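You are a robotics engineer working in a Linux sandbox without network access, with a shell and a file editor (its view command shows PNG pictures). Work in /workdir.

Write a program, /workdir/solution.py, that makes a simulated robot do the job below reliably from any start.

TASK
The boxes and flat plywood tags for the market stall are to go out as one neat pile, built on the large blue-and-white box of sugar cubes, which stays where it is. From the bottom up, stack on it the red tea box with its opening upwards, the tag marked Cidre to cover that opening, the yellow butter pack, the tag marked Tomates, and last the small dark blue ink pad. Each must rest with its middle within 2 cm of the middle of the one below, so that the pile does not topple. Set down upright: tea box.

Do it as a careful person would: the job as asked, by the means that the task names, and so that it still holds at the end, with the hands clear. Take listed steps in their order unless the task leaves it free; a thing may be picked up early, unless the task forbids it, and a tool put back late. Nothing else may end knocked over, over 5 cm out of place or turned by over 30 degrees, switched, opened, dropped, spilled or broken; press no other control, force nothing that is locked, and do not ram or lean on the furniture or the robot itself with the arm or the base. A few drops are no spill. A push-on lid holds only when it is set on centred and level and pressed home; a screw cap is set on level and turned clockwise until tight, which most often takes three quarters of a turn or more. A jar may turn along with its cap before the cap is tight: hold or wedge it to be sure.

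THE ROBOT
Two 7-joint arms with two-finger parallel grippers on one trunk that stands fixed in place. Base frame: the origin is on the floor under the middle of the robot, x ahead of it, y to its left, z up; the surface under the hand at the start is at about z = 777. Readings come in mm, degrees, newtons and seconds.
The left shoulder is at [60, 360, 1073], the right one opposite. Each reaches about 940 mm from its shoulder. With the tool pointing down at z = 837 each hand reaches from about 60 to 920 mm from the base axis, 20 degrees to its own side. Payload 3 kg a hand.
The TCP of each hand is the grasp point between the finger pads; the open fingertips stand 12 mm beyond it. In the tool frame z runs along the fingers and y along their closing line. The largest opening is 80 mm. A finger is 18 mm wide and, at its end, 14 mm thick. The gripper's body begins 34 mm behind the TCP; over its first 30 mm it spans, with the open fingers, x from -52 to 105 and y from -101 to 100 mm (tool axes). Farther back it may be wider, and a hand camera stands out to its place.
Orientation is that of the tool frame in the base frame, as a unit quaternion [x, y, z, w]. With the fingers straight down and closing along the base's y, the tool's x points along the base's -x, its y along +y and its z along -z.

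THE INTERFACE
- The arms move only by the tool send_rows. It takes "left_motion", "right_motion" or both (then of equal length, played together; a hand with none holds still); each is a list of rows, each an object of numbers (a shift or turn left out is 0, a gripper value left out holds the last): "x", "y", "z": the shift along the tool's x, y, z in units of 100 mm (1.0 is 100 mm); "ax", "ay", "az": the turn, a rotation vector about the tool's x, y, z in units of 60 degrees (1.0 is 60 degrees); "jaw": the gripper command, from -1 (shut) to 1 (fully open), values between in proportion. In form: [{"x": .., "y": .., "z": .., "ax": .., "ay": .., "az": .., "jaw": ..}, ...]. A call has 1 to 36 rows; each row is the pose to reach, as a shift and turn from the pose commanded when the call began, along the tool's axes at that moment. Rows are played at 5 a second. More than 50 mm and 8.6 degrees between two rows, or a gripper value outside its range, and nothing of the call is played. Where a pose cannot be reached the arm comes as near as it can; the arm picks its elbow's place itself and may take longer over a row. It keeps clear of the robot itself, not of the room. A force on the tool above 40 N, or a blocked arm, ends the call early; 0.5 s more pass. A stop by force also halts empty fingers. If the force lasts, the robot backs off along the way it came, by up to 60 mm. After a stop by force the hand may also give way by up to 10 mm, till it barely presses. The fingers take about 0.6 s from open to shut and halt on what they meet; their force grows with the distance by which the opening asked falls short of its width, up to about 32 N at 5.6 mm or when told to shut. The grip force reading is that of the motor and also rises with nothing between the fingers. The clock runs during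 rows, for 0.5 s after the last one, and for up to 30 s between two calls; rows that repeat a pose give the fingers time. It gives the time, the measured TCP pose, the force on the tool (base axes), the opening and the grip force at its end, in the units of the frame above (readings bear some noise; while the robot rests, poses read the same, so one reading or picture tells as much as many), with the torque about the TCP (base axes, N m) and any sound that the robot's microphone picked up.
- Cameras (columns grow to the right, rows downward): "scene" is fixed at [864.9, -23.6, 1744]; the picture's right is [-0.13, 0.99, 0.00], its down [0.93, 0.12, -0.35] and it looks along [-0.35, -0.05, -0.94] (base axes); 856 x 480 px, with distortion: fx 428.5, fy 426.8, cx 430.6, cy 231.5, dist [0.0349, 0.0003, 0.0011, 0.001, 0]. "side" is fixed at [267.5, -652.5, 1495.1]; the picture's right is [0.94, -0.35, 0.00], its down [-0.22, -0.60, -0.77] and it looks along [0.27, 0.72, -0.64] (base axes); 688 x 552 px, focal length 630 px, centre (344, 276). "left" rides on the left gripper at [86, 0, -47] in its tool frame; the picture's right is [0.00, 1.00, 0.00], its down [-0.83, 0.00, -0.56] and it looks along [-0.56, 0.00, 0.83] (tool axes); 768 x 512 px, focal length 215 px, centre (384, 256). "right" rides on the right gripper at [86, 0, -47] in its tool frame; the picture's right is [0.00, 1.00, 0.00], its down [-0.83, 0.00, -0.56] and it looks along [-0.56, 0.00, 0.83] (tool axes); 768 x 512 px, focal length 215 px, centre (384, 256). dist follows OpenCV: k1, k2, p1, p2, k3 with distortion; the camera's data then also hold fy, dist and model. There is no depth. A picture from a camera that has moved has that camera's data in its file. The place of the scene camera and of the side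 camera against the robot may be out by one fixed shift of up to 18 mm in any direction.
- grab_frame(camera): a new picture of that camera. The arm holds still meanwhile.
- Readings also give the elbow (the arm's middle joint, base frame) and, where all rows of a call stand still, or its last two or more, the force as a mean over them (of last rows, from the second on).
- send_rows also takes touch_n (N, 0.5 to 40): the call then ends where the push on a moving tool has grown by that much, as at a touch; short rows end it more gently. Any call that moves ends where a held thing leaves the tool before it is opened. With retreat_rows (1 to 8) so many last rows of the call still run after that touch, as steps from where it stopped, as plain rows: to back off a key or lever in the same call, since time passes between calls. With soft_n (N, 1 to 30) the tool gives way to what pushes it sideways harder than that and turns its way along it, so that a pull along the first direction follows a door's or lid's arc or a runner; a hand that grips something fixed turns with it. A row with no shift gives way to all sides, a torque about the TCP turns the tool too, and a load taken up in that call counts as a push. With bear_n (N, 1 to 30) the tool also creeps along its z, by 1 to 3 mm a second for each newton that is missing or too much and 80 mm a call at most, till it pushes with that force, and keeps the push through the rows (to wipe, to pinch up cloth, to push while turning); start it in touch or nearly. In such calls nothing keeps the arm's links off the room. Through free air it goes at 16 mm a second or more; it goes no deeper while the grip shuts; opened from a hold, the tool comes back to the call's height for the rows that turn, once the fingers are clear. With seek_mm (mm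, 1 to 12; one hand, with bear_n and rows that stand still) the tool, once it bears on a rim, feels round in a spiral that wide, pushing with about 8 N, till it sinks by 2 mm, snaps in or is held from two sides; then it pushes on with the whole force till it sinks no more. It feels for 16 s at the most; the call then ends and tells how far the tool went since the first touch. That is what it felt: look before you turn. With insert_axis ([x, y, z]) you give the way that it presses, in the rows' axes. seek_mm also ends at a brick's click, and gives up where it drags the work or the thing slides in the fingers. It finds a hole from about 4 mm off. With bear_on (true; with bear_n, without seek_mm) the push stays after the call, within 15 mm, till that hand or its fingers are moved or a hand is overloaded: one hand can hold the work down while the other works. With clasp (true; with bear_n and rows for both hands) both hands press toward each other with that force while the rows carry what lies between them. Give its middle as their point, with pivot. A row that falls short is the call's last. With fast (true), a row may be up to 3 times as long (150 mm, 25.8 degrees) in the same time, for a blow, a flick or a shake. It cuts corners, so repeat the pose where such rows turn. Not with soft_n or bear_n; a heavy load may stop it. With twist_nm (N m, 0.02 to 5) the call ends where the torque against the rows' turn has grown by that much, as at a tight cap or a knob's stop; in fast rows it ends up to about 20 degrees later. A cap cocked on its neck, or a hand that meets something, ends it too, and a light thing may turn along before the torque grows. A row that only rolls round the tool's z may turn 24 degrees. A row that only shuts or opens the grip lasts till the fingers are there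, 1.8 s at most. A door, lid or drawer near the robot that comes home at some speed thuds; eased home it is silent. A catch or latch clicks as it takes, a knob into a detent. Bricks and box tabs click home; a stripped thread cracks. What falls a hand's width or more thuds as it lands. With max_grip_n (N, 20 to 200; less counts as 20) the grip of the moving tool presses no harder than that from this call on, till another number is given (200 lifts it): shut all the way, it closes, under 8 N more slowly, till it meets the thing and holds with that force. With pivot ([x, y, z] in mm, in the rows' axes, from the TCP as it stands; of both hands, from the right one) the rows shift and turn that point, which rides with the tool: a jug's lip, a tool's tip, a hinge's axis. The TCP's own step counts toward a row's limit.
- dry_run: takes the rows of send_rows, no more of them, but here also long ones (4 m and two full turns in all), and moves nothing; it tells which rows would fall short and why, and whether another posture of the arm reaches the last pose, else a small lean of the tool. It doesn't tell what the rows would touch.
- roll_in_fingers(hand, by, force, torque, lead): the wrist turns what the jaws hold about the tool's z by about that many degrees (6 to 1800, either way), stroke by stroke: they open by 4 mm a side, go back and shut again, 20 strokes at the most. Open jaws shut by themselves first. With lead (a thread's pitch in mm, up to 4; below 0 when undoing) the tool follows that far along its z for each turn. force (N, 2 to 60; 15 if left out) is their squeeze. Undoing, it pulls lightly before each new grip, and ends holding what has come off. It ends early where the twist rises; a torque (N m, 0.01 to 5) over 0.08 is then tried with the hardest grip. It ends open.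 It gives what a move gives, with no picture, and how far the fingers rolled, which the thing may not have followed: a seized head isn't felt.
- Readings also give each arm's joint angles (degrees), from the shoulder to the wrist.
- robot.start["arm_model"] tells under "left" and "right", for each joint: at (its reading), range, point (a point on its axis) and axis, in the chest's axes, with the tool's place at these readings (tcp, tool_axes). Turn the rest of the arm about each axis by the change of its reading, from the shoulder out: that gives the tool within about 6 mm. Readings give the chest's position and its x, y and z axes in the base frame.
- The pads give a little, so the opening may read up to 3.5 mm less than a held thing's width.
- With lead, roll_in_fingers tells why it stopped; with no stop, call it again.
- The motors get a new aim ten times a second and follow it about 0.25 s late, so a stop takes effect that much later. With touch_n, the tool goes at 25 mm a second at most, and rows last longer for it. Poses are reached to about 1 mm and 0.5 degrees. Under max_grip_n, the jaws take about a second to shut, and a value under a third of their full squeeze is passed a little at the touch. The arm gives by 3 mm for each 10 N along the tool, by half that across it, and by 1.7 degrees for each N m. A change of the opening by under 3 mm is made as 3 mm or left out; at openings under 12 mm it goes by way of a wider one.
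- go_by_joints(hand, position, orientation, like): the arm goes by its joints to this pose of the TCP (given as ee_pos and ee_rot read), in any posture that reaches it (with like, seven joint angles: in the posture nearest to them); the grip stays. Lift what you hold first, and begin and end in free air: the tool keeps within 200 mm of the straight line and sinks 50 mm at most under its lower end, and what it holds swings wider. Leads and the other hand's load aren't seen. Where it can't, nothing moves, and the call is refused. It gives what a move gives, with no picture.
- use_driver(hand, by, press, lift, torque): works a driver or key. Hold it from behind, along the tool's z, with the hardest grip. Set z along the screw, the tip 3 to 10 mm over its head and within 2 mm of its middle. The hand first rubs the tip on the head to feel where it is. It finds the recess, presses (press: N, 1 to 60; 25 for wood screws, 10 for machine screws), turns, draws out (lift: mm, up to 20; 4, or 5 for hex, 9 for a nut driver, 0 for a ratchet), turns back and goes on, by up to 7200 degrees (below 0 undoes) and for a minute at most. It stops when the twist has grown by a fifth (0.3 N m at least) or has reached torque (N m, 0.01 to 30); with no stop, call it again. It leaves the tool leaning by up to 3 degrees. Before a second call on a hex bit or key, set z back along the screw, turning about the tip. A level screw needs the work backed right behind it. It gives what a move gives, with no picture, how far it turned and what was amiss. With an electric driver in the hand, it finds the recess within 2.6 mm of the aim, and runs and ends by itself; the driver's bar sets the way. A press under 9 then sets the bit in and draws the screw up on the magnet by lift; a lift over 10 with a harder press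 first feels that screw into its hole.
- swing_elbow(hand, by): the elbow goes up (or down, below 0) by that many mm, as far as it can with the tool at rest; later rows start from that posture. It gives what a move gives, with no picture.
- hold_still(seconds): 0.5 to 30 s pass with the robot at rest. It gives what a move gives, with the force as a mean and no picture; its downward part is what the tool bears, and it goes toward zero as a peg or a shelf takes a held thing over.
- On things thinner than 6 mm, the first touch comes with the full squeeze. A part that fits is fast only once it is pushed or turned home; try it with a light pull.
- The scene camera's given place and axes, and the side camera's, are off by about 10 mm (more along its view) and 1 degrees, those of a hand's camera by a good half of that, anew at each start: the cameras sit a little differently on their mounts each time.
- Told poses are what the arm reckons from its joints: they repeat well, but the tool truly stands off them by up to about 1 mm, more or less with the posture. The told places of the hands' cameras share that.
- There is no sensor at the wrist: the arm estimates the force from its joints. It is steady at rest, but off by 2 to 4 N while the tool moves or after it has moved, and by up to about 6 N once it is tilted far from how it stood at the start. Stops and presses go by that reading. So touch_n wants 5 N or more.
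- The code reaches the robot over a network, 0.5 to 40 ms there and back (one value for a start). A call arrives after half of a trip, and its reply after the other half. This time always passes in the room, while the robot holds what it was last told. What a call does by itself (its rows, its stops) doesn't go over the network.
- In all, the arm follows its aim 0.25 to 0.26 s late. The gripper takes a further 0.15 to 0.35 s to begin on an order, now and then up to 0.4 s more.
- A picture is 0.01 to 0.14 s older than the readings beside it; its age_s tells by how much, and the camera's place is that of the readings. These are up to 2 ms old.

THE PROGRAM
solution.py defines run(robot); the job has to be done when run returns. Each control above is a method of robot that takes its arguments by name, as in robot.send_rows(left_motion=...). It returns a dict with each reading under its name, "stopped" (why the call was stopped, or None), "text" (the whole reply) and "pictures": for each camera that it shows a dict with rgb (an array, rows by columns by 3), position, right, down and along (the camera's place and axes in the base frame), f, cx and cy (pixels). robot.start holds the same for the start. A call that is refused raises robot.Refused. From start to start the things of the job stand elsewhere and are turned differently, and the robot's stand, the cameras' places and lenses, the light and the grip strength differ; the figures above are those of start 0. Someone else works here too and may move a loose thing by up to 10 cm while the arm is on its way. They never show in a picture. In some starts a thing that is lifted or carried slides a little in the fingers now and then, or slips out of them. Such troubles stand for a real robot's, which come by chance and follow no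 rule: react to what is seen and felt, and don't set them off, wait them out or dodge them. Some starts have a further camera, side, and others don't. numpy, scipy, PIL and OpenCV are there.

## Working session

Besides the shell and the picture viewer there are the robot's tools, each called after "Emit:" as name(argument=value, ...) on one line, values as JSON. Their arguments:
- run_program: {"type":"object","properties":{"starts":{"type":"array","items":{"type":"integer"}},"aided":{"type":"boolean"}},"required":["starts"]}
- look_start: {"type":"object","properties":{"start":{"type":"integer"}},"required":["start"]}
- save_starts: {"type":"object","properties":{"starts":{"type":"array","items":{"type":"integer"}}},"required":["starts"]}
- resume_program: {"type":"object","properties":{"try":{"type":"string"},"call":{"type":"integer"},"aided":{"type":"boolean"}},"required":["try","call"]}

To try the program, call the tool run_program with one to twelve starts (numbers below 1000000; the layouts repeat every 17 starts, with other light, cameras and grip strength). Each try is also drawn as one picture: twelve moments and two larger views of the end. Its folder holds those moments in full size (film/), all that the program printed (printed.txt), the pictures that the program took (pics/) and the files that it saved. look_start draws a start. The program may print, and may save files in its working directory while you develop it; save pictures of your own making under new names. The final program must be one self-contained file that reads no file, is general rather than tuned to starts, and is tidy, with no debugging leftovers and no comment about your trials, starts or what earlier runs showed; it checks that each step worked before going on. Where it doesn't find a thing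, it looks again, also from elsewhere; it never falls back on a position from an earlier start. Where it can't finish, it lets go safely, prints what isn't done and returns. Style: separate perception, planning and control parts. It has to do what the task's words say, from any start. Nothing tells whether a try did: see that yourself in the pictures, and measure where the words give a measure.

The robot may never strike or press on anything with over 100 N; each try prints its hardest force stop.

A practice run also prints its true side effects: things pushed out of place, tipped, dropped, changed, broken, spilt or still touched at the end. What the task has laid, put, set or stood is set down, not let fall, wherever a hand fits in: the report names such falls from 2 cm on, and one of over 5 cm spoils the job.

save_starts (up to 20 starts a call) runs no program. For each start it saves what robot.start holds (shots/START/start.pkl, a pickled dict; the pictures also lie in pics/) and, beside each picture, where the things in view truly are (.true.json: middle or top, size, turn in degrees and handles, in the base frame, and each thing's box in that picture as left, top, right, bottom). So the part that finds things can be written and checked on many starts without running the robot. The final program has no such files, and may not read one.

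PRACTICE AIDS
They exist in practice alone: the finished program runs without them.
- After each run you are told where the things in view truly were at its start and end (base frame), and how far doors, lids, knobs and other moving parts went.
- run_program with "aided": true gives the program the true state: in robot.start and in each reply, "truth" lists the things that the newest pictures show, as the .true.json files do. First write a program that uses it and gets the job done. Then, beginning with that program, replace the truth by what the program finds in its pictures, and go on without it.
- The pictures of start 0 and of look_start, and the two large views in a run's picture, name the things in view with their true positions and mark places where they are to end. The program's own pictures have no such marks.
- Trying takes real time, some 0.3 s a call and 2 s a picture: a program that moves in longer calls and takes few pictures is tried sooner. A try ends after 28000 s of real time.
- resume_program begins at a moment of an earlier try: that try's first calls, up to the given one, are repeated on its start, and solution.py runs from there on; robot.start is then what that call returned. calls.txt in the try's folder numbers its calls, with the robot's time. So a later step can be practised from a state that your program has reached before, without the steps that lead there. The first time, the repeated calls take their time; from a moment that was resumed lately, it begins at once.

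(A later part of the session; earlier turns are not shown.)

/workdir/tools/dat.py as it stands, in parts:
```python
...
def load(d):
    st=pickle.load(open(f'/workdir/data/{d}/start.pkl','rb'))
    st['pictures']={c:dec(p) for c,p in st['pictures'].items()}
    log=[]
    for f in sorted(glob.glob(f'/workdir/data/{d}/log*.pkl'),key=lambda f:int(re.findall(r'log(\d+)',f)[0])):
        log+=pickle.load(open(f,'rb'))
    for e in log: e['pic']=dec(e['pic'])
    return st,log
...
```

View /workdir/runs/024_start125/film.png

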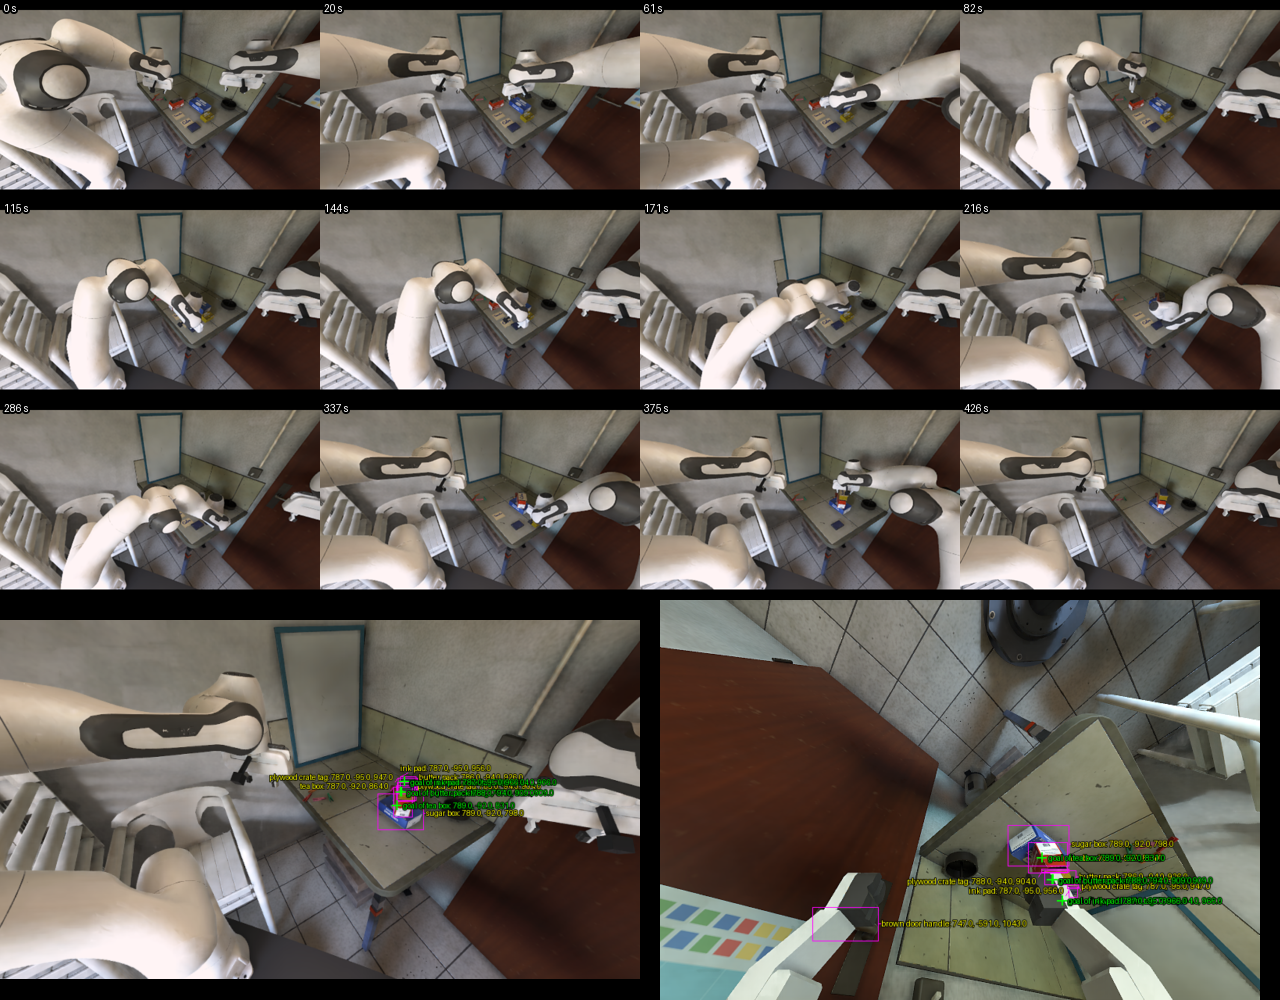

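```bash
cd /workdir && ls runs/024_start127 runs/024_start127/pics | head -80; head -30 runs/024_start127/calls.txt; cat runs/024_start127/pics/$(ls runs/024_start127/pics | grep json | sed -n 20p)
```

```text
runs/024_start127:
calls.txt
film
film.png
pics
printed.txt
solution.py

runs/024_start127/pics:
000_left.json
000_left.png
000_right.json
000_right.png
000_scene.json
000_scene.png
000_side.json
000_side.png
004_left.json
004_left.png
008_left.json
008_left.png
011_left.json
011_left.png
014_left.json
014_left.png
018_left.json
018_left.png
023_right.json
023_right.png
026_right.json
026_right.png
030_right.json
030_right.png
033_right.json
033_right.png
037_right.json
037_right.png
041_right.json
041_right.png
044_right.json
044_right.png
048_right.json
048_right.png
051_right.json
051_right.png
055_right.json
055_right.png
059_right.json
059_right.png
062_right.json
062_right.png
066_right.json
066_right.png
069_right.json
069_right.png
072_right.json
072_right.png
076_right.json
076_right.png
079_right.json
079_right.png
083_right.json
083_right.png
086_right.json
086_right.png
090_right.json
090_right.png
093_right.json
093_right.png
097_right.json
097_right.png
100_right.json
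100_right.png
103_right.json
103_right.png
107_right.json
107_right.png
113_left.json
113_left.png
116_left.json
1 1.3 s send_rows
2 1.3 s dry_run
3 3.1 s send_rows
4 3.1 s grab_frame
5 3.1 s dry_run
6 5.6 s send_rows
7 5.6 s grab_frame
8 5.7 s dry_run
9 8.0 s send_rows
10 8.1 s grab_frame
11 8.1 s dry_run
12 10.5 s send_rows
13 10.5 s grab_frame
14 10.6 s dry_run
15 12.9 s send_rows
16 12.9 s grab_frame
17 16.1 s send_rows
18 16.2 s dry_run
19 19.5 s send_rows
20 19.5 s grab_frame
21 19.6 s dry_run
22 22.1 s send_rows
23 22.1 s grab_frame
24 22.1 s dry_run
25 24.6 s send_rows
26 24.6 s grab_frame
27 24.7 s dry_run
28 27.8 s send_rows
29 27.8 s grab_frame
30 27.9 s dry_run
{"position": [460.2, -187.0, 1106.3], "right": [-0.3967, 0.9179, 0.0036], "down": [0.7583, 0.3255, 0.5649], "along": [0.5173, 0.2268, -0.8251], "f": 214.8, "cx": 384.0, "cy": 256.0, "age_s": 0.029}
```

```bash
cd /workdir && cat > tools/layers.py <<'EOF'
"""usage: layers.py out.png run:x,y,floor ...   -- the pile's top after each layer, from the hand pictures"""
import sys, json, glob, os, cv2, numpy as np
rows=[]
for spec in sys.argv[2:]:
    run,rest=spec.split(':'); x,y,zs=map(float,rest.split(','))
    tops=zs+27+np.array([78,81,121,124,138])
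    cells=[None]*5
    for j in sorted(glob.glob(f'runs/{run}/pics/*.json')):
        if 'left' not in j and 'right' not in j or not os.path.exists(j[:-4]+'png'): continue
        c=json.load(open(j)); p=np.array(c['position']); r,d,a=(np.array(c[k]) for k in('right','down','along'))
        tx=-0.83*d-0.56*a; tz=-0.56*d+0.83*a
        tcp=p-86*tx+47*tz
        if np.hypot(tcp[0]-x,tcp[1]-y)>75 or tcp[2]>tops[-1]+110: continue
        cells.append((j,c,tcp))
    near=[c for c in cells if c is not None]
    row=[]
    for j,c,tcp in near[-12:]:
        p=np.array(c['position']); r,d,a=(np.array(c[k]) for k in('right','down','along'))
        z=min(tcp[2]-25,tops[-1])
        q=np.array([x,y,z])-p; u=c['cx']+c['f']*q@r/(q@a); v=c['cy']+c['f']*q@d/(q@a)
        im=cv2.imread(j[:-4]+'png'); im=cv2.getRectSubPix(im,(230,230),(float(u),float(v)))
        im=cv2.resize(im,(125,125),interpolation=cv2.INTER_AREA)
        cv2.putText(im,run[-3:]+' '+os.path.basename(j)[:3],(2,10),0,0.35,(0,255,0),1)
        row.append(im)
    row+= [np.zeros((125,125,3),np.uint8)]*(12-len(row))
    rows.append(np.hstack(row))
cv2.imwrite(sys.argv[1],np.vstack(rows))
EOF
python3 tools/layers.py /tmp/lay.png 024_start122:499,-184,798 024_start123:574,597,813 024_start124:703,-43,811 024_start125:789,-92,798 024_start126:714,-79,796 024_start127:613,-199,797 024_start128:658,318,813 024_start129:488,439,813 024_start130:645,289,796 024_start131:537,370,815 024_start132:665,521,801 024_start133:694,-169,812
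```

```text
(no output)
```

View /tmp/lay.png

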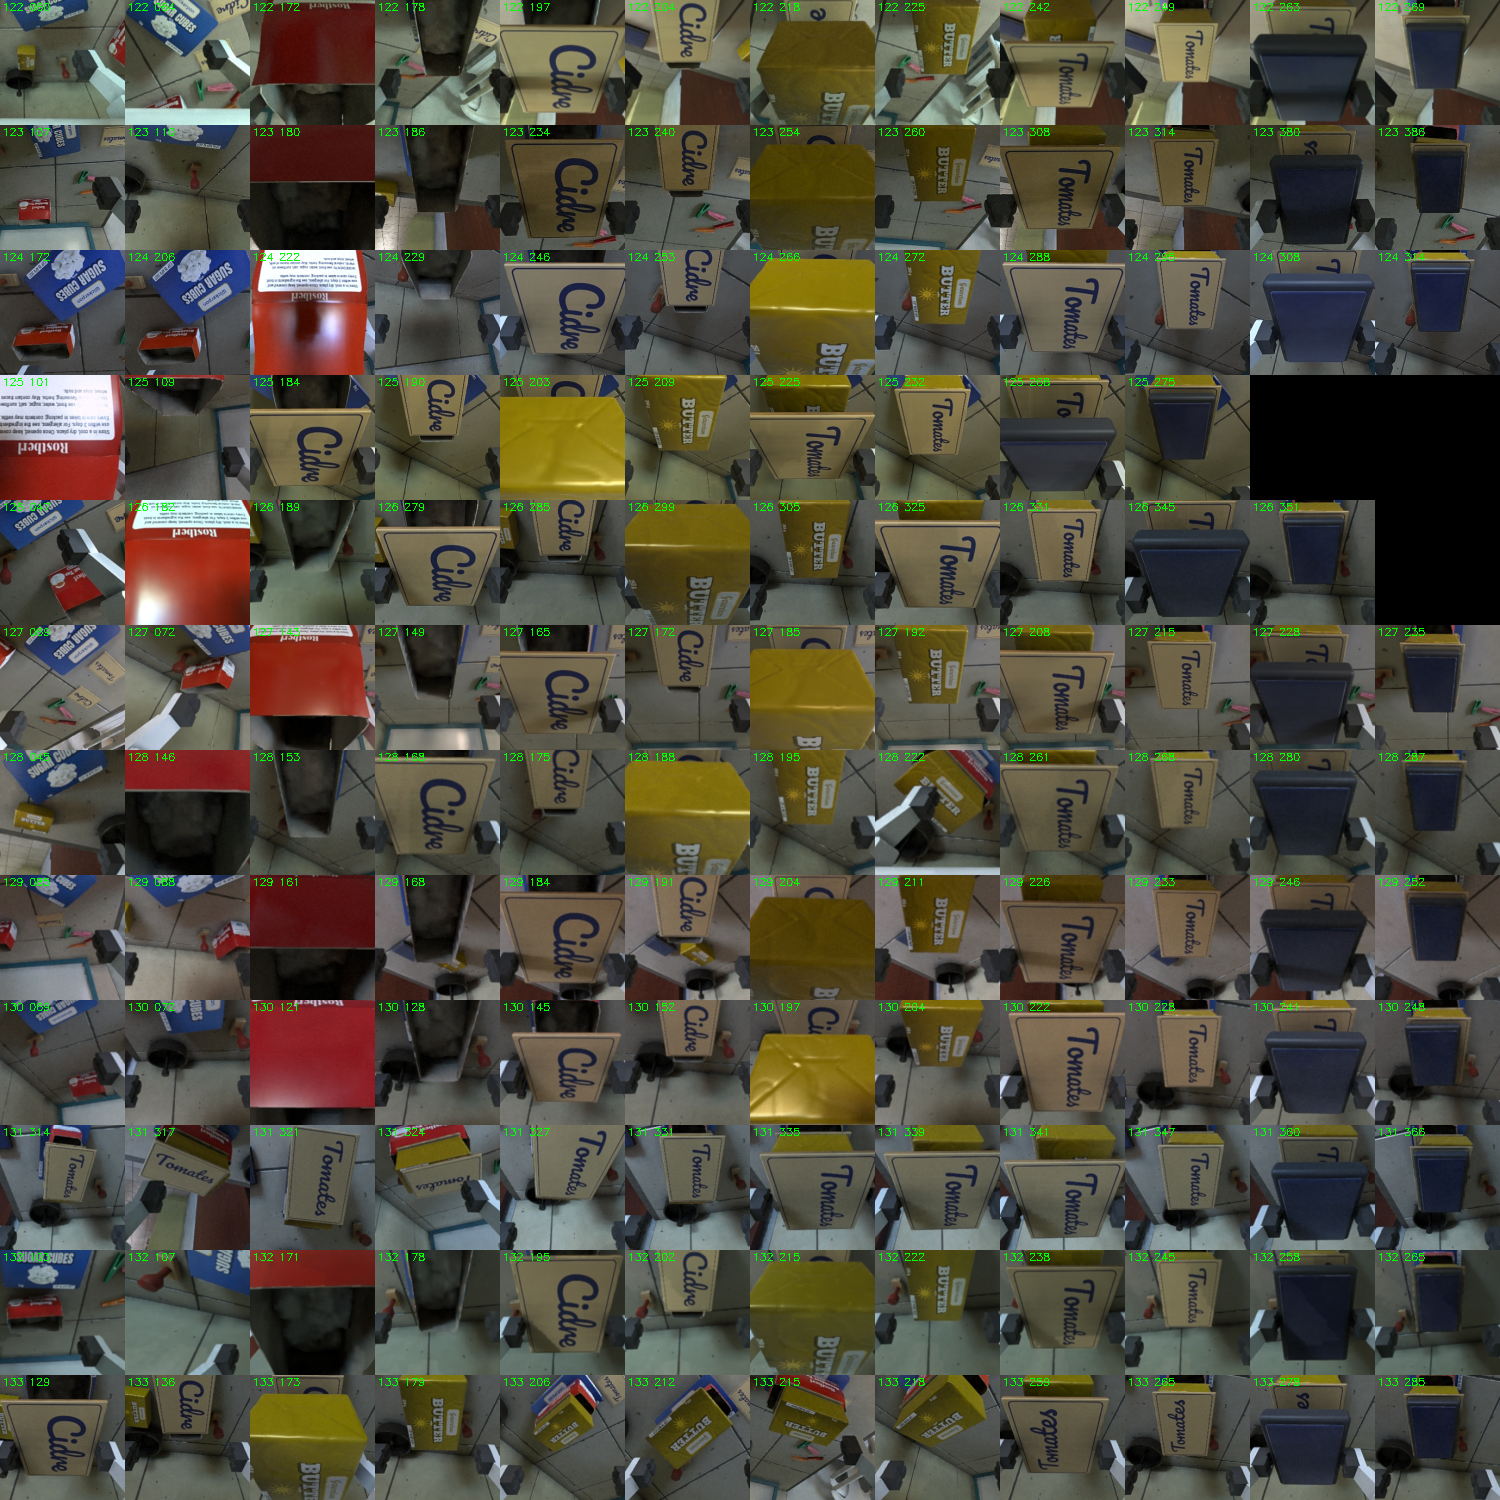

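```bash
cd /workdir && mkdir -p src_bak7 && cp src/* src_bak7/ && cp solution.py src_bak7/solution_run024.py && sed 's/near\[-12:\]/near[-N-12:-N]/; s/^rows=\[\]/rows=[];N=int(os.environ["N"])/' tools/layers.py > /tmp/layers2.py && N=12 python3 /tmp/layers2.py /tmp/a.png 024_start131:537,370,815 && N=8 python3 /tmp/layers2.py /tmp/b.png 024_start133:694,-169,812 && python3 -c "
import cv2,numpy as np
cv2.imwrite('/tmp/lay2.png',np.vstack([cv2.imread('/tmp/a.png'),cv2.imread('/tmp/b.png')]))"
```

```text
(no output)
```

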